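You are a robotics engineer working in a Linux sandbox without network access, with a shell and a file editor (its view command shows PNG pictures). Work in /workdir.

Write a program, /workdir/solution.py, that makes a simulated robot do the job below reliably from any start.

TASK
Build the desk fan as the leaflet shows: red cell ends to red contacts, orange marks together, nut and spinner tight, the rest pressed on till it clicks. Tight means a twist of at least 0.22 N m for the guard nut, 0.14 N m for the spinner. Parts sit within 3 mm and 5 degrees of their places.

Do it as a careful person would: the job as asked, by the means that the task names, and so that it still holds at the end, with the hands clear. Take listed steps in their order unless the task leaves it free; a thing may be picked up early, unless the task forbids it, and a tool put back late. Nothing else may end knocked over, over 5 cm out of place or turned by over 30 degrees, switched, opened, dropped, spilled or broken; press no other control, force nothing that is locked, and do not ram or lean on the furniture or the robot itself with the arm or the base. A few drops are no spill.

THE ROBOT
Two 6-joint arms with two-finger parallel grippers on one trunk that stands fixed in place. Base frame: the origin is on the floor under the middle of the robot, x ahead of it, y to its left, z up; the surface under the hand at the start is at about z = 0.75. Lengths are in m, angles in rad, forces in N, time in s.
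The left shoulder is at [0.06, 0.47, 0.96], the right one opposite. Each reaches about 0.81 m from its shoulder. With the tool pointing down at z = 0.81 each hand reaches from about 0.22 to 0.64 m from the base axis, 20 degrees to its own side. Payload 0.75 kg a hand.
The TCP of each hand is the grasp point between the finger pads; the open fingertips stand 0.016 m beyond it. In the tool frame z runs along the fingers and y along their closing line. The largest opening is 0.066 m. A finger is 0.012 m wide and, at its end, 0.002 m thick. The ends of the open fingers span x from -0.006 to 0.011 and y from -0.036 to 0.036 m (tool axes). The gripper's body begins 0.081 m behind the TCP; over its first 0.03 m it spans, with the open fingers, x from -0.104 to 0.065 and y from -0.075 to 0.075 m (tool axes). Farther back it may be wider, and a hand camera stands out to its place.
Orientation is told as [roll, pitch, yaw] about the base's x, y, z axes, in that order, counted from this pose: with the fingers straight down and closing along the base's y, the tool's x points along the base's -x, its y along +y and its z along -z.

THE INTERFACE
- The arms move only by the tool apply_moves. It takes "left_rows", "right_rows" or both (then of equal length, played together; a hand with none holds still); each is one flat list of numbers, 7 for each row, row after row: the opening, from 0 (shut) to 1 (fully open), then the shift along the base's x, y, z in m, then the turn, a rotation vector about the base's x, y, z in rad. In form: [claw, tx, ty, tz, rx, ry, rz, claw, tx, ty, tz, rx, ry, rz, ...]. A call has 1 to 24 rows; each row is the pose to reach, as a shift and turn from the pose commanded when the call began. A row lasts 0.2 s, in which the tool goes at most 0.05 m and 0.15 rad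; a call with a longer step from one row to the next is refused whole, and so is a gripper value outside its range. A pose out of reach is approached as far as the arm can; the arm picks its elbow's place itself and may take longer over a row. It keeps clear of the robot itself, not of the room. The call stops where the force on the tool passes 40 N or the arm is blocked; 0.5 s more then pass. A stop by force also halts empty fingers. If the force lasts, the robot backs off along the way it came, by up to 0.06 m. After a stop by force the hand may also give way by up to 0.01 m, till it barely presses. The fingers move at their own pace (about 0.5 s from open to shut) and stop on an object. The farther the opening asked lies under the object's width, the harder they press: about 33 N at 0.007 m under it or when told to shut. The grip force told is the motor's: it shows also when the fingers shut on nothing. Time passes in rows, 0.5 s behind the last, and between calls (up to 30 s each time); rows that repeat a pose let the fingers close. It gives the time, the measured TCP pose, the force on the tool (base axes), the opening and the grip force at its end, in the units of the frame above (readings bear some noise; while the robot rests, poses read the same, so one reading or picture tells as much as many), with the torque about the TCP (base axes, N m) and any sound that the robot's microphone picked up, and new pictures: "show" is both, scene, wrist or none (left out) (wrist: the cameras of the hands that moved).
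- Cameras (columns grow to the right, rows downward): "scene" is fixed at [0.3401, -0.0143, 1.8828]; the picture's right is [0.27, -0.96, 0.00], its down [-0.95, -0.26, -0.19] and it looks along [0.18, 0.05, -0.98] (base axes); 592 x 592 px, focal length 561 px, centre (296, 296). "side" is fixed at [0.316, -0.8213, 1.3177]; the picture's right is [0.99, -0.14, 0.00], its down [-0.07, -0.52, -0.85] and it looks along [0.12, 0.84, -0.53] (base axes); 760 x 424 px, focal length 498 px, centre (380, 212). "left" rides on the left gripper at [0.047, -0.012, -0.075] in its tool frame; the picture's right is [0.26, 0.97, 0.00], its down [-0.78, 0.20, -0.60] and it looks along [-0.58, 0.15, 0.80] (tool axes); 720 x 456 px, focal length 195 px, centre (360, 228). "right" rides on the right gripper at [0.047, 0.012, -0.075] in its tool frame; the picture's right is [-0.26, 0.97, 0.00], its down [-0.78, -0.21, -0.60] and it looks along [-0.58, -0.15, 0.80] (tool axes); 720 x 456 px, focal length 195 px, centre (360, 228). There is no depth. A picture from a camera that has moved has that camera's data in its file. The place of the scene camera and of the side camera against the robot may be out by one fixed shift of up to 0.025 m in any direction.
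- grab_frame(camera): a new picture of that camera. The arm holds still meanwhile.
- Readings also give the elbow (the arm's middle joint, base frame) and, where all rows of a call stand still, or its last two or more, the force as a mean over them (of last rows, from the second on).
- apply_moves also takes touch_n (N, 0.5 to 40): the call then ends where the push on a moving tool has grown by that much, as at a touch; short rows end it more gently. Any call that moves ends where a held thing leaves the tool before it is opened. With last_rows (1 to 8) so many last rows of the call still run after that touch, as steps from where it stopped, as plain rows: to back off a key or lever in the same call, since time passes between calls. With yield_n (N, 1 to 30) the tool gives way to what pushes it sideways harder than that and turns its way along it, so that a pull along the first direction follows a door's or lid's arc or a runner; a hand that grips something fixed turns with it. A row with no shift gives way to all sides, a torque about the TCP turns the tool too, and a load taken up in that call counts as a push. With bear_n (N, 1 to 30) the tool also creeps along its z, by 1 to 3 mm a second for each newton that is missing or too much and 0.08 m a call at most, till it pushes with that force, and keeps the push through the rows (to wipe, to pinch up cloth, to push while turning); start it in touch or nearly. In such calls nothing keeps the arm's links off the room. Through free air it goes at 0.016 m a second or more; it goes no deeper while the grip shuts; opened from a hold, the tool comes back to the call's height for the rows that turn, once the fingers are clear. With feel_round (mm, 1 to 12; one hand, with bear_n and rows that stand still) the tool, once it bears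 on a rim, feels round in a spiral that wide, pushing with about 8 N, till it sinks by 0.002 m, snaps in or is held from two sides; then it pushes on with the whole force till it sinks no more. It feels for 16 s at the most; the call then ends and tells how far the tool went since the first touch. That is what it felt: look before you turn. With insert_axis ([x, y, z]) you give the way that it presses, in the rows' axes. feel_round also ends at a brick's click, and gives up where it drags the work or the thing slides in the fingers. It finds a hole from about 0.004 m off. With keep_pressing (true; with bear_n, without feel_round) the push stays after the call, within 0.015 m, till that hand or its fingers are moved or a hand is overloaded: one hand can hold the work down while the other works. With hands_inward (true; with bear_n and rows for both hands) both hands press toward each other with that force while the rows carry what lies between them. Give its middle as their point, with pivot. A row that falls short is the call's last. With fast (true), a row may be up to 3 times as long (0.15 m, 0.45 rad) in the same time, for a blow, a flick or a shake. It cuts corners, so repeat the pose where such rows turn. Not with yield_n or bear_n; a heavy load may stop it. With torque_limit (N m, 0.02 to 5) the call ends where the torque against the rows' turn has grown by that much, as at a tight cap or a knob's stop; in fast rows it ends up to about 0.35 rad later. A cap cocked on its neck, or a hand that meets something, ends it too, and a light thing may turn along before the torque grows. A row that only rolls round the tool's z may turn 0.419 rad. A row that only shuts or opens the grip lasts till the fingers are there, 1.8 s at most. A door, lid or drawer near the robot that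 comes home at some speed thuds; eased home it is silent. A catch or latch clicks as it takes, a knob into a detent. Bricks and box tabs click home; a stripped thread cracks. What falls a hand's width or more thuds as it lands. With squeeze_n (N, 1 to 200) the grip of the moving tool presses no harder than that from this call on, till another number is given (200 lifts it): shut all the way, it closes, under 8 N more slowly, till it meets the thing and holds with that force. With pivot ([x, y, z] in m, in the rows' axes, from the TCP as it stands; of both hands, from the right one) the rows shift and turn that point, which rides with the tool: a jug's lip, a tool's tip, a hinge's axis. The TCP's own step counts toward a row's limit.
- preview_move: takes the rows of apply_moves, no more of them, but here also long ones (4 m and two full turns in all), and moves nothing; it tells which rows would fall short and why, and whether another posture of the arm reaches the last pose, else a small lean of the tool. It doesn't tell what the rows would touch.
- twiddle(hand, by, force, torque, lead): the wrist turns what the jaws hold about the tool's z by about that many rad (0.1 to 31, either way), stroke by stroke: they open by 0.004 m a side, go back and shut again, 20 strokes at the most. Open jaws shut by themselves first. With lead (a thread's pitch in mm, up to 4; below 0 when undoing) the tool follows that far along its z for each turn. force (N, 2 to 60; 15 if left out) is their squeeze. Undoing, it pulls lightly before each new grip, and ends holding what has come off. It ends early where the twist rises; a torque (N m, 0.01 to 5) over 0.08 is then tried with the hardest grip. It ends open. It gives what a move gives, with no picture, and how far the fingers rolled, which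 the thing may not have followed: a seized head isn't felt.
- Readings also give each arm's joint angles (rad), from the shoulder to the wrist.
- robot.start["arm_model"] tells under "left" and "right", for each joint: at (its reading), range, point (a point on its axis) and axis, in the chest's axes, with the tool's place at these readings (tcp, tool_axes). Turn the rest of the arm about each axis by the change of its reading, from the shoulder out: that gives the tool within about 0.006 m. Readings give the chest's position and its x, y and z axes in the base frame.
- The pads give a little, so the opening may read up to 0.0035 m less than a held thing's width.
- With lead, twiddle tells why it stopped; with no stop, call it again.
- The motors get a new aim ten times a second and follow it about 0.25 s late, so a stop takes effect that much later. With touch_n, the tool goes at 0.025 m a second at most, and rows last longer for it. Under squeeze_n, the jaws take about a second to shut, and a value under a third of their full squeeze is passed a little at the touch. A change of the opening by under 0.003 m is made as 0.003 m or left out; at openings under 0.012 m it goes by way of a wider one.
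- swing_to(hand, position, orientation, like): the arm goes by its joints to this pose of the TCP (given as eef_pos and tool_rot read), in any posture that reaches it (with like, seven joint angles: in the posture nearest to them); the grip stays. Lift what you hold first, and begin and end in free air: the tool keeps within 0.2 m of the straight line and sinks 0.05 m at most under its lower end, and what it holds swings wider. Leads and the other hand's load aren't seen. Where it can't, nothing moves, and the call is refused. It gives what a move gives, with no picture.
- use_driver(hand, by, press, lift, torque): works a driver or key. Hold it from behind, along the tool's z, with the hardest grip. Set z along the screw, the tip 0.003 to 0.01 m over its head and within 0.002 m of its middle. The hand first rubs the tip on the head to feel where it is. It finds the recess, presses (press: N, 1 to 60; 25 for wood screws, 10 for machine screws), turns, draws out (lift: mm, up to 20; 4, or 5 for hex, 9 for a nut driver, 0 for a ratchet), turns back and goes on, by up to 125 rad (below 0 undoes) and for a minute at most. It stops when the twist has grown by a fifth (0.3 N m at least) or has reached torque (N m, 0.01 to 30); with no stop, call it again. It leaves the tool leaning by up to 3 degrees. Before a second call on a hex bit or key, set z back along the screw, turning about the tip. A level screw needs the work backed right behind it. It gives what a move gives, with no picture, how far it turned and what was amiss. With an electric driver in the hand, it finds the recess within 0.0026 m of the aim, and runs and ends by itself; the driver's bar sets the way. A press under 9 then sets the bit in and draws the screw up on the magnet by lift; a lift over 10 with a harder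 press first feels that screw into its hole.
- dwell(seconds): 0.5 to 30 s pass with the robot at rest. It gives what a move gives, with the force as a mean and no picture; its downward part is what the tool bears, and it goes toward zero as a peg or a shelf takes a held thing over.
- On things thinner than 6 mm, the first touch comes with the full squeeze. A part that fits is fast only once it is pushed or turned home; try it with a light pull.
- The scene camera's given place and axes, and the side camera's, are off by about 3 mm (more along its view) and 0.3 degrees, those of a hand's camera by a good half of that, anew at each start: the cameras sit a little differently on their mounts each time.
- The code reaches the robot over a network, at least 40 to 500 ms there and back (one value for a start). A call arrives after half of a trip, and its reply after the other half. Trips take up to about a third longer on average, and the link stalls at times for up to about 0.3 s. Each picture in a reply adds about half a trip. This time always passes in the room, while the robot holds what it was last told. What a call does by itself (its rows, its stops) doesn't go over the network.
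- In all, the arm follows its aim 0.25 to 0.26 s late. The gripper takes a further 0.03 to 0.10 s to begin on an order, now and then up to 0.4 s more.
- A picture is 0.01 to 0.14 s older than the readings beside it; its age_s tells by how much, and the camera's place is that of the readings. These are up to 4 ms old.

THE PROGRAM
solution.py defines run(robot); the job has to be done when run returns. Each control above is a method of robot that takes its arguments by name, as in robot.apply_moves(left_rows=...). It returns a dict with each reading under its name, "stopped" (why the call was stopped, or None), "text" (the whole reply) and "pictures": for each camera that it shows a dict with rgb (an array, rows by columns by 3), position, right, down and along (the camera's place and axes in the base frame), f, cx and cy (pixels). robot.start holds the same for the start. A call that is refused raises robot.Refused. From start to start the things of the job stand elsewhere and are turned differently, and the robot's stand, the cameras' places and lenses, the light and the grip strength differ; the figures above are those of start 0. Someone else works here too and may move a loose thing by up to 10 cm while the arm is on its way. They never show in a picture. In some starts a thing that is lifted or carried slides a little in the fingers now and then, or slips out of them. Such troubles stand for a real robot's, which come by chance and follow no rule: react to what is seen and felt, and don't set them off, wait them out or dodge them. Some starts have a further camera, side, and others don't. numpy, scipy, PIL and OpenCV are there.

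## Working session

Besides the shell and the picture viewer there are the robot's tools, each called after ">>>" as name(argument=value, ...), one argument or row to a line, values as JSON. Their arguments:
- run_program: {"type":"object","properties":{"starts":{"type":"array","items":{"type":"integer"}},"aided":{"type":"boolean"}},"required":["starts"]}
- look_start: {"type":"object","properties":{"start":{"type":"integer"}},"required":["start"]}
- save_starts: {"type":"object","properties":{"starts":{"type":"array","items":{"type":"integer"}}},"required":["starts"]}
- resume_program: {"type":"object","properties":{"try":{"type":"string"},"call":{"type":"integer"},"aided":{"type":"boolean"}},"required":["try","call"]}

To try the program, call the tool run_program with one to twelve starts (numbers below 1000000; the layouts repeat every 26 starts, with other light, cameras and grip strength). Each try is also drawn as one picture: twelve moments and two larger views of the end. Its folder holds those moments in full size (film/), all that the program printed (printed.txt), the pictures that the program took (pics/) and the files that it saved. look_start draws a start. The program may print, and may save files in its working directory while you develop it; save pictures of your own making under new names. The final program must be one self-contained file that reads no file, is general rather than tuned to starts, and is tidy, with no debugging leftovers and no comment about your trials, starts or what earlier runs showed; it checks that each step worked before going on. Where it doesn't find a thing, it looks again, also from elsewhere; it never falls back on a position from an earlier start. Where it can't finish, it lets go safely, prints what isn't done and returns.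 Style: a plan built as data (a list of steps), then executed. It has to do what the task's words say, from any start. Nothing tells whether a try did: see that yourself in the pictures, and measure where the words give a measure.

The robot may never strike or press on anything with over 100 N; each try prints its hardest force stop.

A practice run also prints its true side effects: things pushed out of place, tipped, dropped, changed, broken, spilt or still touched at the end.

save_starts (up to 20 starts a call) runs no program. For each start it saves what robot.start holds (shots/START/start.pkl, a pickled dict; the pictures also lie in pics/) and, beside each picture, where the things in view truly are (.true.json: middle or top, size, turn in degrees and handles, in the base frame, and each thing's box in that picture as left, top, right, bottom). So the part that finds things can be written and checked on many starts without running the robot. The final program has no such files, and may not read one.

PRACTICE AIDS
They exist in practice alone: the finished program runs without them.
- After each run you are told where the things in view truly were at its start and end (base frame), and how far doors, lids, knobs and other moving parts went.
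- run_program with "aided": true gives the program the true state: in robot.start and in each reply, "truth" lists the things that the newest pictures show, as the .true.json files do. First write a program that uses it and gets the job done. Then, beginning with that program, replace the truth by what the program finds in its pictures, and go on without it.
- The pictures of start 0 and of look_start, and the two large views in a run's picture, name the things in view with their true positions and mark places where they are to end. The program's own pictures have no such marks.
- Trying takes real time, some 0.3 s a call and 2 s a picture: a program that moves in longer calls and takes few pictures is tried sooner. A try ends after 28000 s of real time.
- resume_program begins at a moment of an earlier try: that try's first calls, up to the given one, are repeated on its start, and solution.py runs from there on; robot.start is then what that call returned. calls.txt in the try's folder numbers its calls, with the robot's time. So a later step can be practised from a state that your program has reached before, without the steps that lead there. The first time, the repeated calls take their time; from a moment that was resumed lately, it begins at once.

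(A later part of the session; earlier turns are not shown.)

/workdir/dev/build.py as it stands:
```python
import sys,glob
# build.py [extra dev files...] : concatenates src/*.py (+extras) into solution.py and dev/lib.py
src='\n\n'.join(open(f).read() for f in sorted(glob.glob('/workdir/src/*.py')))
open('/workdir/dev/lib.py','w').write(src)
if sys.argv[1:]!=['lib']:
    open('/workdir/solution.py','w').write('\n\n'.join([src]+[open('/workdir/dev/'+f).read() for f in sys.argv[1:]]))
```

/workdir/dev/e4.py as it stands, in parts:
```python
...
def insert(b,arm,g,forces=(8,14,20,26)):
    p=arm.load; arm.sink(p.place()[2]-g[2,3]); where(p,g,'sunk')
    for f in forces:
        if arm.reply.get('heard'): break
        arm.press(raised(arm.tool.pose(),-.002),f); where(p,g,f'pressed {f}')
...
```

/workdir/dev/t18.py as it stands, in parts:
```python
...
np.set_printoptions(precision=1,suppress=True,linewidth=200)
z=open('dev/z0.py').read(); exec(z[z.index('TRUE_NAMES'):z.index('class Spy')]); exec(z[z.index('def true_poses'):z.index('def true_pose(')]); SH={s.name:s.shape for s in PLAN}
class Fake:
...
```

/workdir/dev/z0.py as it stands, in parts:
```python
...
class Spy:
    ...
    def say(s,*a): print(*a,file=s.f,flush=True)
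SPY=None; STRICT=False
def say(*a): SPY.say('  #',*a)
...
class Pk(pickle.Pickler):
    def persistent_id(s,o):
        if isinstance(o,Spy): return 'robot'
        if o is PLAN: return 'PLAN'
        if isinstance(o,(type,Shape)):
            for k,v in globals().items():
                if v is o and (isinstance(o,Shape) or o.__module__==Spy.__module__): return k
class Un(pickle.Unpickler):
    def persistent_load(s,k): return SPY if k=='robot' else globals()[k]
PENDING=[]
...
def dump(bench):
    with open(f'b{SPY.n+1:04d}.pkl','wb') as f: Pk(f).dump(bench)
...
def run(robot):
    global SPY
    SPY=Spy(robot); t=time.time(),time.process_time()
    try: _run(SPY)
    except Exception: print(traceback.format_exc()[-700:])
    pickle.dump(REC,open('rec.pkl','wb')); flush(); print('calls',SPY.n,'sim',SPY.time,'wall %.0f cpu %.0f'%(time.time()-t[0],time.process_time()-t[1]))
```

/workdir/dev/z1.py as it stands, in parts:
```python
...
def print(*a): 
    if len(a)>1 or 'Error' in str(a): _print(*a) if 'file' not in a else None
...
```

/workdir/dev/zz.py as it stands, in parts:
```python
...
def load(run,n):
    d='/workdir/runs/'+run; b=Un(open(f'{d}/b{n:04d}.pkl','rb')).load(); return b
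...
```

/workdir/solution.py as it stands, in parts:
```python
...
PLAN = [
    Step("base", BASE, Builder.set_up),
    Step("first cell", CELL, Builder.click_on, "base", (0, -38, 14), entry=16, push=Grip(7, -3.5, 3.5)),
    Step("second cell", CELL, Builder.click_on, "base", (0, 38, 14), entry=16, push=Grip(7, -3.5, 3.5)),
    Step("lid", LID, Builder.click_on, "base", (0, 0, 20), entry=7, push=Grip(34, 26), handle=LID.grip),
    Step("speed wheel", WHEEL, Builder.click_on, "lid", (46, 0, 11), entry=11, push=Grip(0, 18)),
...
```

>>> run_program(
  starts=[118,119,130,131,133,134,135,141,145,146,149,153],
  aided=true,
)

```text
start 118: the program ran to its end; ended at 87 s after 34 calls; force stops 0; side effects: none; picture: runs/043_start118/film.png
truly, at the start (base frame, m): desk fan base middle [0.443, -0.045, 0.763], turned 180.0 degrees; deep guard middle [0.548, 0.12, 0.772], turned -88.0 degrees; propeller middle [0.526, -0.462, 0.761], turned -82.0 degrees; battery cell middle [0.317, 0.112, 0.759], turned -9.0 degrees; battery cell middle [0.425, 0.296, 0.759], turned 62.0 degrees; base lid middle [0.627, 0.338, 0.763], turned -6.0 degrees; speed wheel middle [0.392, 0.371, 0.759], turned -155.0 degrees; column middle [0.596, 0.004, 0.793], turned 101.0 degrees; motor pod middle [0.289, -0.071, 0.8], turned -27.0 degrees; guard nut middle [0.571, -0.101, 0.758], turned 57.0 degrees; spinner middle [0.374, -0.179, 0.758], turned -54.0 degrees; domed guard middle [0.546, -0.24, 0.771], turned -92.0 degrees; hub cap middle [0.488, 0.434, 0.759], turned -157.0 degrees; cell rest middle [0.413, 0.09, 0.754], turned -90.0 degrees; cell rest middle [0.413, 0.195, 0.754], turned -90.0 degrees
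truly, at the end (base frame, m): desk fan base middle [0.443, -0.045, 0.763], turned 180.0 degrees; deep guard middle [0.548, 0.12, 0.772], turned -88.0 degrees; propeller middle [0.526, -0.462, 0.761], turned -82.0 degrees; battery cell middle [0.317, 0.112, 0.759], turned -9.0 degrees; battery cell middle [0.425, 0.296, 0.759], turned 62.0 degrees; base lid middle [0.627, 0.338, 0.763], turned -6.0 degrees; speed wheel middle [0.392, 0.371, 0.759], turned -155.0 degrees; column middle [0.596, 0.004, 0.793], turned 101.0 degrees; motor pod middle [0.289, -0.071, 0.8], turned -27.0 degrees; guard nut middle [0.571, -0.101, 0.758], turned 57.0 degrees; spinner middle [0.374, -0.179, 0.758], turned -54.0 degrees; domed guard middle [0.546, -0.24, 0.771], turned -92.0 degrees; hub cap middle [0.488, 0.434, 0.759], turned -157.0 degrees; cell rest middle [0.413, 0.195, 0.754], turned -90.0 degrees
Not done: base, first cell, second cell, lid, speed wheel, column, motor pod, deep guard, guard nut, propeller, spinner, domed guard, hub cap
run
    while steps and builder.carry_out(steps[0]):
                    ~~~~~~~~~~~~~~~~~^^^^^^^^^^
  File "solution.py", line 2109, in g
    c=before(*a,**k) if before else None
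      ~~~~~~^^^^^^^^
  File "solution.py", line 2149, in <lambda>
    wrap(Builder,'carry_out',None,lambda s,step:checkpoint(s,step.name))
                                                ~~~~~~~~~~^^^^^^^^^^^^^
  File "solution.py", line 2179, in checkpoint
    with open(f'ck_{key}.pkl','wb') as f: Pk(f).dump((state,tag,SPY.n))
                                          ~~~~~~~~~~^^^^^^^^^^^^^^^^^^^
_pickle.PicklingError: Can't pickle <function Builder.set_up at 0x7fe5b753ee80>: import of module '<run_path>' failed

calls 34 sim 87.4 wall 92 cpu 7

start 119: the program ran to its end; ended at 100 s after 33 calls; force stops 0; side effects: none; picture: runs/043_start119/film.png
truly, at the start (base frame, m): desk fan base middle [0.564, -0.05, 0.763], turned -88.0 degrees; deep guard middle [0.634, 0.119, 0.772], turned -93.0 degrees; propeller middle [0.698, -0.42, 0.761], turned 137.0 degrees; battery cell middle [0.315, 0.272, 0.759], turned -34.0 degrees; battery cell middle [0.57, 0.45, 0.759], turned 179.0 degrees; base lid middle [0.626, 0.293, 0.763], turned -84.0 degrees; speed wheel middle [0.436, 0.066, 0.759], turned 159.0 degrees; column middle [0.387, -0.452, 0.793], turned -35.0 degrees; motor pod middle [0.436, -0.034, 0.8], turned 26.0 degrees; guard nut middle [0.401, -0.164, 0.758], turned -84.0 degrees; spinner middle [0.405, -0.248, 0.758], turned -119.0 degrees; domed guard middle [0.624, -0.23, 0.771], turned -83.0 degrees; hub cap middle [0.409, 0.294, 0.759], turned -25.0 degrees; cell rest middle [0.513, 0.195, 0.754], turned -90.0 degrees; cell rest middle [0.513, 0.09, 0.754], turned -90.0 degrees
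truly, at the end (base frame, m): desk fan base middle [0.564, -0.05, 0.763], turned -88.0 degrees; deep guard middle [0.634, 0.119, 0.772], turned -93.0 degrees; propeller middle [0.698, -0.42, 0.761], turned 137.0 degrees; battery cell middle [0.315, 0.272, 0.759], turned -34.0 degrees; battery cell middle [0.57, 0.45, 0.759], turned 179.0 degrees; base lid middle [0.626, 0.293, 0.763], turned -84.0 degrees; speed wheel middle [0.436, 0.066, 0.759], turned 159.0 degrees; column middle [0.387, -0.452, 0.793], turned -35.0 degrees; motor pod middle [0.436, -0.034, 0.8], turned 26.0 degrees; guard nut middle [0.401, -0.164, 0.758], turned -84.0 degrees; spinner middle [0.405, -0.248, 0.758], turned -119.0 degrees; domed guard middle [0.624, -0.23, 0.771], turned -83.0 degrees; hub cap middle [0.409, 0.294, 0.759], turned -25.0 degrees
Not done: base, first cell, second cell, lid, speed wheel, column, motor pod, deep guard, guard nut, propeller, spinner, domed guard, hub cap
run
    while steps and builder.carry_out(steps[0]):
                    ~~~~~~~~~~~~~~~~~^^^^^^^^^^
  File "solution.py", line 2109, in g
    c=before(*a,**k) if before else None
      ~~~~~~^^^^^^^^
  File "solution.py", line 2149, in <lambda>
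    wrap(Builder,'carry_out',None,lambda s,step:checkpoint(s,step.name))
                                                ~~~~~~~~~~^^^^^^^^^^^^^
  File "solution.py", line 2179, in checkpoint
    with open(f'ck_{key}.pkl','wb') as f: Pk(f).dump((state,tag,SPY.n))
                                          ~~~~~~~~~~^^^^^^^^^^^^^^^^^^^
_pickle.PicklingError: Can't pickle <function Builder.set_up at 0x7f98e32d6e80>: import of module '<run_path>' failed

calls 33 sim 99.7 wall 99 cpu 7

start 130: the program ran to its end; ended at 87 s after 31 calls; force stops 0; side effects: none; picture: runs/043_start130/film.png
truly, at the start (base frame, m): desk fan base middle [0.564, 0.05, 0.763], turned -90.0 degrees; deep guard middle [0.651, 0.242, 0.772], turned -178.0 degrees; propeller middle [0.572, -0.34, 0.761], turned 130.0 degrees; battery cell middle [0.441, 0.104, 0.759], turned 8.0 degrees; battery cell middle [0.462, 0.491, 0.759], turned 132.0 degrees; base lid middle [0.722, 0.431, 0.763], turned -112.0 degrees; speed wheel middle [0.421, 0.296, 0.759], turned 41.0 degrees; column middle [0.459, -0.015, 0.793], turned 161.0 degrees; motor pod middle [0.467, -0.091, 0.8], turned -134.0 degrees; guard nut middle [0.381, -0.283, 0.758], turned 36.0 degrees; spinner middle [0.399, -0.211, 0.758], turned -51.0 degrees; domed guard middle [0.678, -0.115, 0.771], turned -88.0 degrees; hub cap middle [0.298, 0.277, 0.759], turned -157.0 degrees; cell rest middle [0.513, 0.19, 0.754], turned -90.0 degrees; cell rest middle [0.513, 0.295, 0.754], turned -90.0 degrees
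truly, at the end (base frame, m): desk fan base middle [0.564, 0.05, 0.763], turned -90.0 degrees; deep guard middle [0.651, 0.242, 0.772], turned -178.0 degrees; propeller middle [0.572, -0.34, 0.761], turned 130.0 degrees; battery cell middle [0.441, 0.104, 0.759], turned 8.0 degrees; battery cell middle [0.462, 0.491, 0.759], turned 132.0 degrees; base lid middle [0.722, 0.431, 0.763], turned -112.0 degrees; speed wheel middle [0.421, 0.296, 0.759], turned 41.0 degrees; column middle [0.459, -0.015, 0.793], turned 161.0 degrees; motor pod middle [0.467, -0.091, 0.8], turned -134.0 degrees; guard nut middle [0.381, -0.283, 0.758], turned 36.0 degrees; spinner middle [0.399, -0.211, 0.758], turned -51.0 degrees; domed guard middle [0.678, -0.115, 0.771], turned -88.0 degrees; hub cap middle [0.298, 0.277, 0.759], turned -157.0 degrees
Not done: base, first cell, second cell, lid, speed wheel, column, motor pod, deep guard, guard nut, propeller, spinner, domed guard, hub cap
run
    while steps and builder.carry_out(steps[0]):
                    ~~~~~~~~~~~~~~~~~^^^^^^^^^^
  File "solution.py", line 2109, in g
    c=before(*a,**k) if before else None
      ~~~~~~^^^^^^^^
  File "solution.py", line 2149, in <lambda>
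    wrap(Builder,'carry_out',None,lambda s,step:checkpoint(s,step.name))
                                                ~~~~~~~~~~^^^^^^^^^^^^^
  File "solution.py", line 2179, in checkpoint
    with open(f'ck_{key}.pkl','wb') as f: Pk(f).dump((state,tag,SPY.n))
                                          ~~~~~~~~~~^^^^^^^^^^^^^^^^^^^
_pickle.PicklingError: Can't pickle <function Builder.set_up at 0x7f3da6e46e80>: import of module '<run_path>' failed

calls 31 sim 86.9 wall 95 cpu 6

start 131: the program ran to its end; ended at 85 s after 31 calls; force stops 0; side effects: none; picture: runs/043_start131/film.png
truly, at the start (base frame, m): desk fan base middle [0.514, 0.0, 0.763], turned -90.0 degrees; deep guard middle [0.595, 0.165, 0.772], turned -90.0 degrees; propeller middle [0.504, -0.384, 0.761], turned -137.0 degrees; battery cell middle [0.331, 0.453, 0.759], turned -22.0 degrees; battery cell middle [0.567, 0.37, 0.759], turned -172.0 degrees; base lid middle [0.711, 0.365, 0.763], turned 158.0 degrees; speed wheel middle [0.271, 0.135, 0.759], turned -81.0 degrees; column middle [0.455, -0.134, 0.793], turned -145.0 degrees; motor pod middle [0.307, -0.257, 0.8], turned -8.0 degrees; guard nut middle [0.432, -0.237, 0.758], turned -151.0 degrees; spinner middle [0.348, -0.006, 0.758], turned -160.0 degrees; domed guard middle [0.583, -0.184, 0.771], turned -104.0 degrees; hub cap middle [0.57, 0.289, 0.759], turned -153.0 degrees; cell rest middle [0.463, 0.245, 0.754], turned -90.0 degrees; cell rest middle [0.463, 0.14, 0.754], turned -90.0 degrees
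truly, at the end (base frame, m): desk fan base middle [0.514, 0.0, 0.763], turned -90.0 degrees; deep guard middle [0.595, 0.165, 0.772], turned -90.0 degrees; propeller middle [0.504, -0.384, 0.761], turned -137.0 degrees; battery cell middle [0.331, 0.453, 0.759], turned -22.0 degrees; battery cell middle [0.567, 0.37, 0.759], turned -172.0 degrees; base lid middle [0.711, 0.365, 0.763], turned 158.0 degrees; speed wheel middle [0.271, 0.135, 0.759], turned -81.0 degrees; column middle [0.455, -0.134, 0.793], turned -145.0 degrees; motor pod middle [0.307, -0.257, 0.8], turned -8.0 degrees; guard nut middle [0.432, -0.237, 0.758], turned -151.0 degrees; spinner middle [0.348, -0.006, 0.758], turned -160.0 degrees; domed guard middle [0.583, -0.184, 0.771], turned -104.0 degrees; hub cap middle [0.57, 0.289, 0.759], turned -153.0 degrees
Not done: base, first cell, second cell, lid, speed wheel, column, motor pod, deep guard, guard nut, propeller, spinner, domed guard, hub cap
run
    while steps and builder.carry_out(steps[0]):
                    ~~~~~~~~~~~~~~~~~^^^^^^^^^^
  File "solution.py", line 2109, in g
    c=before(*a,**k) if before else None
      ~~~~~~^^^^^^^^
  File "solution.py", line 2149, in <lambda>
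    wrap(Builder,'carry_out',None,lambda s,step:checkpoint(s,step.name))
                                                ~~~~~~~~~~^^^^^^^^^^^^^
  File "solution.py", line 2179, in checkpoint
    with open(f'ck_{key}.pkl','wb') as f: Pk(f).dump((state,tag,SPY.n))
                                          ~~~~~~~~~~^^^^^^^^^^^^^^^^^^^
_pickle.PicklingError: Can't pickle <function Builder.set_up at 0x7f391f8c2e80>: import of module '<run_path>' failed

calls 31 sim 84.8 wall 88 cpu 7

start 133: the program ran to its end; ended at 87 s after 32 calls; force stops 0; side effects: none; picture: runs/043_start133/film.png
truly, at the start (base frame, m): desk fan base middle [0.43, -0.07, 0.763], turned -167.0 degrees; deep guard middle [0.652, 0.134, 0.772], turned 76.0 degrees; propeller middle [0.714, -0.439, 0.761], turned 16.0 degrees; battery cell middle [0.444, 0.339, 0.759], turned -28.0 degrees; battery cell middle [0.47, 0.062, 0.759], turned 136.0 degrees; base lid middle [0.608, 0.391, 0.763], turned -51.0 degrees; speed wheel middle [0.312, 0.083, 0.759], turned -171.0 degrees; column middle [0.476, -0.189, 0.793], turned -166.0 degrees; motor pod middle [0.597, -0.027, 0.8], turned -157.0 degrees; guard nut middle [0.494, -0.397, 0.758], turned -42.0 degrees; spinner middle [0.38, -0.194, 0.758], turned -146.0 degrees; domed guard middle [0.623, -0.252, 0.771], turned 105.0 degrees; hub cap middle [0.417, 0.401, 0.759], turned 63.0 degrees; cell rest middle [0.513, 0.195, 0.754], turned -90.0 degrees; cell rest middle [0.513, 0.09, 0.754], turned -90.0 degrees
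truly, at the end (base frame, m): desk fan base middle [0.43, -0.07, 0.763], turned -167.0 degrees; deep guard middle [0.652, 0.134, 0.772], turned 76.0 degrees; propeller middle [0.714, -0.439, 0.761], turned 16.0 degrees; battery cell middle [0.444, 0.339, 0.759], turned -28.0 degrees; battery cell middle [0.47, 0.062, 0.759], turned 136.0 degrees; base lid middle [0.608, 0.391, 0.763], turned -51.0 degrees; speed wheel middle [0.312, 0.083, 0.759], turned -171.0 degrees; column middle [0.476, -0.189, 0.793], turned -166.0 degrees; motor pod middle [0.597, -0.027, 0.8], turned -157.0 degrees; guard nut middle [0.494, -0.397, 0.758], turned -42.0 degrees; spinner middle [0.38, -0.194, 0.758], turned -146.0 degrees; domed guard middle [0.623, -0.252, 0.771], turned 105.0 degrees; hub cap middle [0.417, 0.401, 0.759], turned 63.0 degrees
Not done: base, first cell, second cell, lid, speed wheel, column, motor pod, deep guard, guard nut, propeller, spinner, domed guard, hub cap
run
    while steps and builder.carry_out(steps[0]):
                    ~~~~~~~~~~~~~~~~~^^^^^^^^^^
  File "solution.py", line 2109, in g
    c=before(*a,**k) if before else None
      ~~~~~~^^^^^^^^
  File "solution.py", line 2149, in <lambda>
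    wrap(Builder,'carry_out',None,lambda s,step:checkpoint(s,step.name))
                                                ~~~~~~~~~~^^^^^^^^^^^^^
  File "solution.py", line 2179, in checkpoint
    with open(f'ck_{key}.pkl','wb') as f: Pk(f).dump((state,tag,SPY.n))
                                          ~~~~~~~~~~^^^^^^^^^^^^^^^^^^^
_pickle.PicklingError: Can't pickle <function Builder.set_up at 0x7f5933c5ee80>: import of module '<run_path>' failed

calls 32 sim 86.6 wall 95 cpu 7

start 134: the program ran to its end; ended at 95 s after 33 calls; force stops 0; side effects: none; picture: runs/043_start134/film.png
truly, at the start (base frame, m): desk fan base middle [0.52, -0.004, 0.763], turned -90.0 degrees; deep guard middle [0.6, 0.163, 0.772], turned -89.0 degrees; propeller middle [0.533, -0.34, 0.761], turned 90.0 degrees; battery cell middle [0.398, 0.065, 0.759], turned -172.0 degrees; battery cell middle [0.374, 0.408, 0.759], turned 137.0 degrees; base lid middle [0.574, 0.336, 0.763], turned -89.0 degrees; speed wheel middle [0.378, 0.239, 0.759], turned 35.0 degrees; column middle [0.649, 0.011, 0.793], turned -94.0 degrees; motor pod middle [0.544, -0.46, 0.8], turned -118.0 degrees; guard nut middle [0.304, -0.17, 0.758], turned -154.0 degrees; spinner middle [0.386, -0.184, 0.758], turned 161.0 degrees; domed guard middle [0.602, -0.167, 0.771], turned -92.0 degrees; hub cap middle [0.523, 0.481, 0.759], turned -180.0 degrees; cell rest middle [0.463, 0.14, 0.754], turned -90.0 degrees; cell rest middle [0.463, 0.245, 0.754], turned -90.0 degrees
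truly, at the end (base frame, m): desk fan base middle [0.52, -0.004, 0.763], turned -90.0 degrees; deep guard middle [0.6, 0.163, 0.772], turned -89.0 degrees; propeller middle [0.533, -0.34, 0.761], turned 90.0 degrees; battery cell middle [0.398, 0.065, 0.759], turned -172.0 degrees; battery cell middle [0.374, 0.408, 0.759], turned 137.0 degrees; base lid middle [0.574, 0.336, 0.763], turned -89.0 degrees; speed wheel middle [0.378, 0.239, 0.759], turned 35.0 degrees; column middle [0.649, 0.011, 0.793], turned -94.0 degrees; motor pod middle [0.544, -0.46, 0.8], turned -118.0 degrees; guard nut middle [0.304, -0.17, 0.758], turned -154.0 degrees; spinner middle [0.386, -0.184, 0.758], turned 161.0 degrees; domed guard middle [0.602, -0.167, 0.771], turned -92.0 degrees; hub cap middle [0.523, 0.481, 0.759], turned -180.0 degrees
Not done: base, first cell, second cell, lid, speed wheel, column, motor pod, deep guard, guard nut, propeller, spinner, domed guard, hub cap
run
    while steps and builder.carry_out(steps[0]):
                    ~~~~~~~~~~~~~~~~~^^^^^^^^^^
  File "solution.py", line 2109, in g
    c=before(*a,**k) if before else None
      ~~~~~~^^^^^^^^
  File "solution.py", line 2149, in <lambda>
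    wrap(Builder,'carry_out',None,lambda s,step:checkpoint(s,step.name))
                                                ~~~~~~~~~~^^^^^^^^^^^^^
  File "solution.py", line 2179, in checkpoint
    with open(f'ck_{key}.pkl','wb') as f: Pk(f).dump((state,tag,SPY.n))
                                          ~~~~~~~~~~^^^^^^^^^^^^^^^^^^^
_pickle.PicklingError: Can't pickle <function Builder.set_up at 0x7fc016b56e80>: import of module '<run_path>' failed

calls 33 sim 94.9 wall 104 cpu 6

start 135: the program ran to its end; ended at 85 s after 33 calls; force stops 0; side effects: none; picture: runs/043_start135/film.png
truly, at the start (base frame, m): desk fan base middle [0.464, -0.05, 0.763], turned -90.0 degrees; deep guard middle [0.579, 0.134, 0.772], turned -82.0 degrees; propeller middle [0.644, -0.397, 0.761], turned 75.0 degrees; battery cell middle [0.332, -0.04, 0.759], turned -151.0 degrees; battery cell middle [0.274, 0.441, 0.759], turned 87.0 degrees; base lid middle [0.653, 0.34, 0.763], turned 42.0 degrees; speed wheel middle [0.341, 0.041, 0.759], turned 128.0 degrees; column middle [0.459, -0.397, 0.793], turned -108.0 degrees; motor pod middle [0.63, -0.032, 0.8], turned 19.0 degrees; guard nut middle [0.377, -0.213, 0.758], turned 179.0 degrees; spinner middle [0.276, -0.279, 0.758], turned 33.0 degrees; domed guard middle [0.555, -0.218, 0.771], turned -85.0 degrees; hub cap middle [0.364, 0.364, 0.759], turned -79.0 degrees; cell rest middle [0.413, 0.09, 0.754], turned -90.0 degrees; cell rest middle [0.413, 0.195, 0.754], turned -90.0 degrees
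truly, at the end (base frame, m): desk fan base middle [0.464, -0.05, 0.763], turned -90.0 degrees; deep guard middle [0.579, 0.134, 0.772], turned -82.0 degrees; propeller middle [0.644, -0.397, 0.761], turned 75.0 degrees; battery cell middle [0.332, -0.04, 0.759], turned -151.0 degrees; battery cell middle [0.274, 0.441, 0.759], turned 87.0 degrees; base lid middle [0.653, 0.34, 0.763], turned 42.0 degrees; speed wheel middle [0.341, 0.041, 0.759], turned 128.0 degrees; column middle [0.459, -0.397, 0.793], turned -108.0 degrees; motor pod middle [0.63, -0.032, 0.8], turned 19.0 degrees; guard nut middle [0.377, -0.213, 0.758], turned 179.0 degrees; spinner middle [0.276, -0.279, 0.758], turned 33.0 degrees; domed guard middle [0.555, -0.218, 0.771], turned -85.0 degrees; hub cap middle [0.364, 0.364, 0.759], turned -79.0 degrees; cell rest middle [0.413, 0.195, 0.754], turned -90.0 degrees; cell rest middle [0.413, 0.09, 0.754], turned -90.0 degrees
Not done: base, first cell, second cell, lid, speed wheel, column, motor pod, deep guard, guard nut, propeller, spinner, domed guard, hub cap
run
    while steps and builder.carry_out(steps[0]):
                    ~~~~~~~~~~~~~~~~~^^^^^^^^^^
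  File "solution.py", line 2109, in g
    c=before(*a,**k) if before else None
      ~~~~~~^^^^^^^^
  File "solution.py", line 2149, in <lambda>
    wrap(Builder,'carry_out',None,lambda s,step:checkpoint(s,step.name))
                                                ~~~~~~~~~~^^^^^^^^^^^^^
  File "solution.py", line 2179, in checkpoint
    with open(f'ck_{key}.pkl','wb') as f: Pk(f).dump((state,tag,SPY.n))
                                          ~~~~~~~~~~^^^^^^^^^^^^^^^^^^^
_pickle.PicklingError: Can't pickle <function Builder.set_up at 0x7f1de02d2e80>: import of module '<run_path>' failed

calls 33 sim 85.4 wall 91 cpu 7

start 141: the program ran to its end; ended at 88 s after 33 calls; force stops 0; side effects: none; picture: runs/043_start141/film.png
truly, at the start (base frame, m): desk fan base middle [0.514, 0.0, 0.763], turned -90.0 degrees; deep guard middle [0.586, 0.174, 0.772], turned -89.0 degrees; propeller middle [0.598, -0.442, 0.761], turned 172.0 degrees; battery cell middle [0.359, 0.225, 0.759], turned 145.0 degrees; battery cell middle [0.385, 0.082, 0.759], turned 117.0 degrees; base lid middle [0.671, 0.375, 0.763], turned -28.0 degrees; speed wheel middle [0.357, 0.323, 0.759], turned -52.0 degrees; column middle [0.638, 0.037, 0.793], turned -108.0 degrees; motor pod middle [0.374, -0.107, 0.8], turned 139.0 degrees; guard nut middle [0.316, -0.226, 0.758], turned -167.0 degrees; spinner middle [0.475, -0.327, 0.758], turned 106.0 degrees; domed guard middle [0.589, -0.203, 0.771], turned -102.0 degrees; hub cap middle [0.525, 0.325, 0.759], turned -171.0 degrees; cell rest middle [0.463, 0.14, 0.754], turned -90.0 degrees; cell rest middle [0.463, 0.245, 0.754], turned -90.0 degrees
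truly, at the end (base frame, m): desk fan base middle [0.514, 0.0, 0.763], turned -90.0 degrees; deep guard middle [0.586, 0.174, 0.772], turned -89.0 degrees; propeller middle [0.598, -0.442, 0.761], turned 172.0 degrees; battery cell middle [0.359, 0.225, 0.759], turned 145.0 degrees; battery cell middle [0.385, 0.082, 0.759], turned 117.0 degrees; base lid middle [0.671, 0.375, 0.763], turned -28.0 degrees; speed wheel middle [0.357, 0.323, 0.759], turned -52.0 degrees; column middle [0.638, 0.037, 0.793], turned -108.0 degrees; motor pod middle [0.374, -0.107, 0.8], turned 139.0 degrees; guard nut middle [0.316, -0.226, 0.758], turned -167.0 degrees; spinner middle [0.475, -0.327, 0.758], turned 106.0 degrees; domed guard middle [0.589, -0.203, 0.771], turned -102.0 degrees; hub cap middle [0.525, 0.325, 0.759], turned -171.0 degrees
Not done: base, first cell, second cell, lid, speed wheel, column, motor pod, deep guard, guard nut, propeller, spinner, domed guard, hub cap
run
    while steps and builder.carry_out(steps[0]):
                    ~~~~~~~~~~~~~~~~~^^^^^^^^^^
  File "solution.py", line 2109, in g
    c=before(*a,**k) if before else None
      ~~~~~~^^^^^^^^
  File "solution.py", line 2149, in <lambda>
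    wrap(Builder,'carry_out',None,lambda s,step:checkpoint(s,step.name))
                                                ~~~~~~~~~~^^^^^^^^^^^^^
  File "solution.py", line 2179, in checkpoint
    with open(f'ck_{key}.pkl','wb') as f: Pk(f).dump((state,tag,SPY.n))
                                          ~~~~~~~~~~^^^^^^^^^^^^^^^^^^^
_pickle.PicklingError: Can't pickle <function Builder.set_up at 0x7f53f7f9ae80>: import of module '<run_path>' failed

calls 33 sim 88.3 wall 96 cpu 6

start 145: the program ran to its end; ended at 84 s after 32 calls; force stops 0; side effects: none; picture: runs/043_start145/film.png
truly, at the start (base frame, m): desk fan base middle [0.564, -0.05, 0.763], turned -88.0 degrees; deep guard middle [0.634, 0.119, 0.772], turned -93.0 degrees; propeller middle [0.698, -0.42, 0.761], turned 137.0 degrees; battery cell middle [0.315, 0.272, 0.759], turned -34.0 degrees; battery cell middle [0.57, 0.45, 0.759], turned 179.0 degrees; base lid middle [0.626, 0.293, 0.763], turned -84.0 degrees; speed wheel middle [0.436, 0.066, 0.759], turned 159.0 degrees; column middle [0.387, -0.452, 0.793], turned -35.0 degrees; motor pod middle [0.436, -0.034, 0.8], turned 26.0 degrees; guard nut middle [0.401, -0.164, 0.758], turned -84.0 degrees; spinner middle [0.405, -0.248, 0.758], turned -119.0 degrees; domed guard middle [0.624, -0.23, 0.771], turned -83.0 degrees; hub cap middle [0.409, 0.294, 0.759], turned -25.0 degrees; cell rest middle [0.513, 0.195, 0.754], turned -90.0 degrees; cell rest middle [0.513, 0.09, 0.754], turned -90.0 degrees
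truly, at the end (base frame, m): desk fan base middle [0.564, -0.05, 0.763], turned -88.0 degrees; deep guard middle [0.634, 0.119, 0.772], turned -93.0 degrees; propeller middle [0.698, -0.42, 0.761], turned 137.0 degrees; battery cell middle [0.315, 0.272, 0.759], turned -34.0 degrees; battery cell middle [0.57, 0.45, 0.759], turned 179.0 degrees; base lid middle [0.626, 0.293, 0.763], turned -84.0 degrees; speed wheel middle [0.436, 0.066, 0.759], turned 159.0 degrees; column middle [0.387, -0.452, 0.793], turned -35.0 degrees; motor pod middle [0.436, -0.034, 0.8], turned 26.0 degrees; guard nut middle [0.401, -0.164, 0.758], turned -84.0 degrees; spinner middle [0.405, -0.248, 0.758], turned -119.0 degrees; domed guard middle [0.624, -0.23, 0.771], turned -83.0 degrees; hub cap middle [0.409, 0.294, 0.759], turned -25.0 degrees
Not done: base, first cell, second cell, lid, speed wheel, column, motor pod, deep guard, guard nut, propeller, spinner, domed guard, hub cap
run
    while steps and builder.carry_out(steps[0]):
                    ~~~~~~~~~~~~~~~~~^^^^^^^^^^
  File "solution.py", line 2109, in g
    c=before(*a,**k) if before else None
      ~~~~~~^^^^^^^^
  File "solution.py", line 2149, in <lambda>
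    wrap(Builder,'carry_out',None,lambda s,step:checkpoint(s,step.name))
                                                ~~~~~~~~~~^^^^^^^^^^^^^
  File "solution.py", line 2179, in checkpoint
    with open(f'ck_{key}.pkl','wb') as f: Pk(f).dump((state,tag,SPY.n))
                                          ~~~~~~~~~~^^^^^^^^^^^^^^^^^^^
_pickle.PicklingError: Can't pickle <function Builder.set_up at 0x7efc51666e80>: import of module '<run_path>' failed

calls 32 sim 84.2 wall 93 cpu 7

start 146: the program ran to its end; ended at 84 s after 32 calls; force stops 0; side effects: none; picture: runs/043_start146/film.png
truly, at the start (base frame, m): desk fan base middle [0.538, -0.053, 0.763], turned -92.0 degrees; deep guard middle [0.582, 0.132, 0.772], turned -97.0 degrees; propeller middle [0.635, -0.441, 0.761], turned 20.0 degrees; battery cell middle [0.447, 0.119, 0.763], turned 30.0 degrees; battery cell middle [0.366, -0.015, 0.759], turned -158.0 degrees; base lid middle [0.702, 0.322, 0.763], turned -177.0 degrees; speed wheel middle [0.293, 0.094, 0.759], turned -79.0 degrees; column middle [0.409, -0.207, 0.793], turned -69.0 degrees; motor pod middle [0.381, -0.097, 0.8], turned 142.0 degrees; guard nut middle [0.498, -0.396, 0.758], turned 158.0 degrees; spinner middle [0.328, -0.343, 0.758], turned -157.0 degrees; domed guard middle [0.571, -0.221, 0.771], turned -95.0 degrees; hub cap middle [0.462, 0.286, 0.759], turned -123.0 degrees; cell rest middle [0.463, 0.195, 0.754], turned -90.0 degrees; cell rest middle [0.463, 0.09, 0.754], turned -90.0 degrees
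truly, at the end (base frame, m): desk fan base middle [0.538, -0.053, 0.763], turned -92.0 degrees; deep guard middle [0.582, 0.132, 0.772], turned -97.0 degrees; propeller middle [0.635, -0.441, 0.761], turned 20.0 degrees; battery cell middle [0.447, 0.119, 0.763], turned 30.0 degrees; battery cell middle [0.366, -0.015, 0.759], turned -158.0 degrees; base lid middle [0.702, 0.322, 0.763], turned -177.0 degrees; speed wheel middle [0.293, 0.094, 0.759], turned -79.0 degrees; column middle [0.409, -0.207, 0.793], turned -69.0 degrees; motor pod middle [0.381, -0.097, 0.8], turned 142.0 degrees; guard nut middle [0.498, -0.396, 0.758], turned 158.0 degrees; spinner middle [0.328, -0.343, 0.758], turned -157.0 degrees; domed guard middle [0.571, -0.221, 0.771], turned -95.0 degrees; hub cap middle [0.462, 0.286, 0.759], turned -123.0 degrees
Not done: base, first cell, second cell, lid, speed wheel, column, motor pod, deep guard, guard nut, propeller, spinner, domed guard, hub cap
run
    while steps and builder.carry_out(steps[0]):
                    ~~~~~~~~~~~~~~~~~^^^^^^^^^^
  File "solution.py", line 2109, in g
    c=before(*a,**k) if before else None
      ~~~~~~^^^^^^^^
  File "solution.py", line 2149, in <lambda>
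    wrap(Builder,'carry_out',None,lambda s,step:checkpoint(s,step.name))
                                                ~~~~~~~~~~^^^^^^^^^^^^^
  File "solution.py", line 2179, in checkpoint
    with open(f'ck_{key}.pkl','wb') as f: Pk(f).dump((state,tag,SPY.n))
                                          ~~~~~~~~~~^^^^^^^^^^^^^^^^^^^
_pickle.PicklingError: Can't pickle <function Builder.set_up at 0x7f95c41e6e80>: import of module '<run_path>' failed

calls 32 sim 83.5 wall 91 cpu 7

start 149: the program ran to its end; ended at 90 s after 33 calls; force stops 0; side effects: none; picture: runs/043_start149/film.png
truly, at the start (base frame, m): desk fan base middle [0.343, 0.048, 0.763], turned -71.0 degrees; deep guard middle [0.622, 0.261, 0.772], turned -92.0 degrees; propeller middle [0.756, -0.305, 0.761], turned -133.0 degrees; battery cell middle [0.655, 0.11, 0.759], turned 140.0 degrees; battery cell middle [0.382, 0.3, 0.759], turned -175.0 degrees; base lid middle [0.522, 0.524, 0.763], turned -16.0 degrees; speed wheel middle [0.3, 0.387, 0.759], turned 133.0 degrees; column middle [0.44, -0.19, 0.793], turned 177.0 degrees; motor pod middle [0.613, -0.164, 0.8], turned 113.0 degrees; guard nut middle [0.523, -0.247, 0.758], turned -169.0 degrees; spinner middle [0.315, -0.102, 0.758], turned -19.0 degrees; domed guard middle [0.561, -0.015, 0.771], turned -6.0 degrees; hub cap middle [0.485, 0.115, 0.759], turned 171.0 degrees; cell rest middle [0.463, 0.345, 0.754], turned -90.0 degrees; cell rest middle [0.463, 0.24, 0.754], turned -90.0 degrees
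truly, at the end (base frame, m): desk fan base middle [0.343, 0.048, 0.763], turned -71.0 degrees; deep guard middle [0.622, 0.261, 0.772], turned -92.0 degrees; propeller middle [0.756, -0.305, 0.761], turned -133.0 degrees; battery cell middle [0.655, 0.11, 0.759], turned 140.0 degrees; battery cell middle [0.382, 0.3, 0.759], turned -175.0 degrees; base lid middle [0.522, 0.524, 0.763], turned -16.0 degrees; speed wheel middle [0.3, 0.387, 0.759], turned 133.0 degrees; column middle [0.44, -0.19, 0.793], turned 177.0 degrees; motor pod middle [0.613, -0.164, 0.8], turned 113.0 degrees; guard nut middle [0.523, -0.247, 0.758], turned -169.0 degrees; spinner middle [0.315, -0.102, 0.758], turned -19.0 degrees; domed guard middle [0.561, -0.015, 0.771], turned -6.0 degrees; hub cap middle [0.485, 0.115, 0.759], turned 171.0 degrees
Not done: base, first cell, second cell, lid, speed wheel, column, motor pod, deep guard, guard nut, propeller, spinner, domed guard, hub cap
run
    while steps and builder.carry_out(steps[0]):
                    ~~~~~~~~~~~~~~~~~^^^^^^^^^^
  File "solution.py", line 2109, in g
    c=before(*a,**k) if before else None
      ~~~~~~^^^^^^^^
  File "solution.py", line 2149, in <lambda>
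    wrap(Builder,'carry_out',None,lambda s,step:checkpoint(s,step.name))
                                                ~~~~~~~~~~^^^^^^^^^^^^^
  File "solution.py", line 2179, in checkpoint
    with open(f'ck_{key}.pkl','wb') as f: Pk(f).dump((state,tag,SPY.n))
                                          ~~~~~~~~~~^^^^^^^^^^^^^^^^^^^
_pickle.PicklingError: Can't pickle <function Builder.set_up at 0x7fdaa6686e80>: import of module '<run_path>' failed

calls 33 sim 90.2 wall 100 cpu 7

start 153: the program ran to its end; ended at 91 s after 32 calls; force stops 0; side effects: none; picture: runs/043_start153/film.png
truly, at the start (base frame, m): desk fan base middle [0.486, -0.058, 0.763], turned -93.0 degrees; deep guard middle [0.586, 0.123, 0.772], turned -90.0 degrees; propeller middle [0.629, -0.502, 0.761], turned -129.0 degrees; battery cell middle [0.497, 0.341, 0.759], turned -24.0 degrees; battery cell middle [0.304, 0.15, 0.759], turned 70.0 degrees; base lid middle [0.739, 0.321, 0.763], turned -34.0 degrees; speed wheel middle [0.392, 0.217, 0.759], turned 16.0 degrees; column middle [0.329, -0.01, 0.793], turned 87.0 degrees; motor pod middle [0.375, -0.471, 0.8], turned 172.0 degrees; guard nut middle [0.358, -0.142, 0.758], turned 92.0 degrees; spinner middle [0.452, -0.244, 0.758], turned -142.0 degrees; domed guard middle [0.582, -0.284, 0.771], turned 83.0 degrees; hub cap middle [0.361, 0.384, 0.759], turned 102.0 degrees; cell rest middle [0.463, 0.195, 0.754], turned -90.0 degrees; cell rest middle [0.463, 0.09, 0.754], turned -90.0 degrees
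truly, at the end (base frame, m): desk fan base middle [0.486, -0.058, 0.763], turned -93.0 degrees; deep guard middle [0.586, 0.123, 0.772], turned -90.0 degrees; propeller middle [0.629, -0.502, 0.761], turned -129.0 degrees; battery cell middle [0.497, 0.341, 0.759], turned -24.0 degrees; battery cell middle [0.304, 0.15, 0.759], turned 70.0 degrees; base lid middle [0.739, 0.321, 0.763], turned -34.0 degrees; speed wheel middle [0.392, 0.217, 0.759], turned 16.0 degrees; column middle [0.329, -0.01, 0.793], turned 87.0 degrees; motor pod middle [0.375, -0.471, 0.8], turned 172.0 degrees; guard nut middle [0.358, -0.142, 0.758], turned 92.0 degrees; spinner middle [0.452, -0.244, 0.758], turned -142.0 degrees; domed guard middle [0.582, -0.284, 0.771], turned 83.0 degrees; hub cap middle [0.361, 0.384, 0.759], turned 102.0 degrees
Not done: base, first cell, second cell, lid, speed wheel, column, motor pod, deep guard, guard nut, propeller, spinner, domed guard, hub cap
run
    while steps and builder.carry_out(steps[0]):
                    ~~~~~~~~~~~~~~~~~^^^^^^^^^^
  File "solution.py", line 2109, in g
    c=before(*a,**k) if before else None
      ~~~~~~^^^^^^^^
  File "solution.py", line 2149, in <lambda>
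    wrap(Builder,'carry_out',None,lambda s,step:checkpoint(s,step.name))
                                                ~~~~~~~~~~^^^^^^^^^^^^^
  File "solution.py", line 2179, in checkpoint
    with open(f'ck_{key}.pkl','wb') as f: Pk(f).dump((state,tag,SPY.n))
                                          ~~~~~~~~~~^^^^^^^^^^^^^^^^^^^
_pickle.PicklingError: Can't pickle <function Builder.set_up at 0x7f077d526e80>: import of module '<run_path>' failed

calls 32 sim 90.6 wall 96 cpu 7
```

```bash
cd /workdir && python - <<'E'
import sys; sys.path.insert(0,'dev'); from ed import *
sub('dev/z0.py',("        if o is PLAN: return 'PLAN'\n","        if o is PLAN: return 'PLAN'\n        if isinstance(o,Step): return [p.name for p in PLAN].index(o.name)\n"),
("return SPY if k=='robot' else globals()[k]","return SPY if k=='robot' else PLAN[k] if isinstance(k,int) else globals()[k]"),
("print(traceback.format_exc()[-700:])","SPY.say(traceback.format_exc()); print(traceback.format_exc()[-150:])"))
E
rm -f runs/043*/ck_*; python dev/build.py z0.py && cd /tmp && python - <<'E'
import runpy,pickle,io
g=runpy.run_path('/workdir/solution.py')
class R: start=pickle.load(open('/workdir/shots/1/start.pkl','rb')); Refused=KeyError
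spy=g['Spy'](R()); G=g['run'].__globals__; G['SPY']=spy
B=G['Builder'](spy,G['PLAN']); f=io.BytesIO(); G['Pk'](f).dump(B); f.seek(0); C=G['Un'](f).load(); print(C.steps[C.base].name)
E
```

```text
base
```

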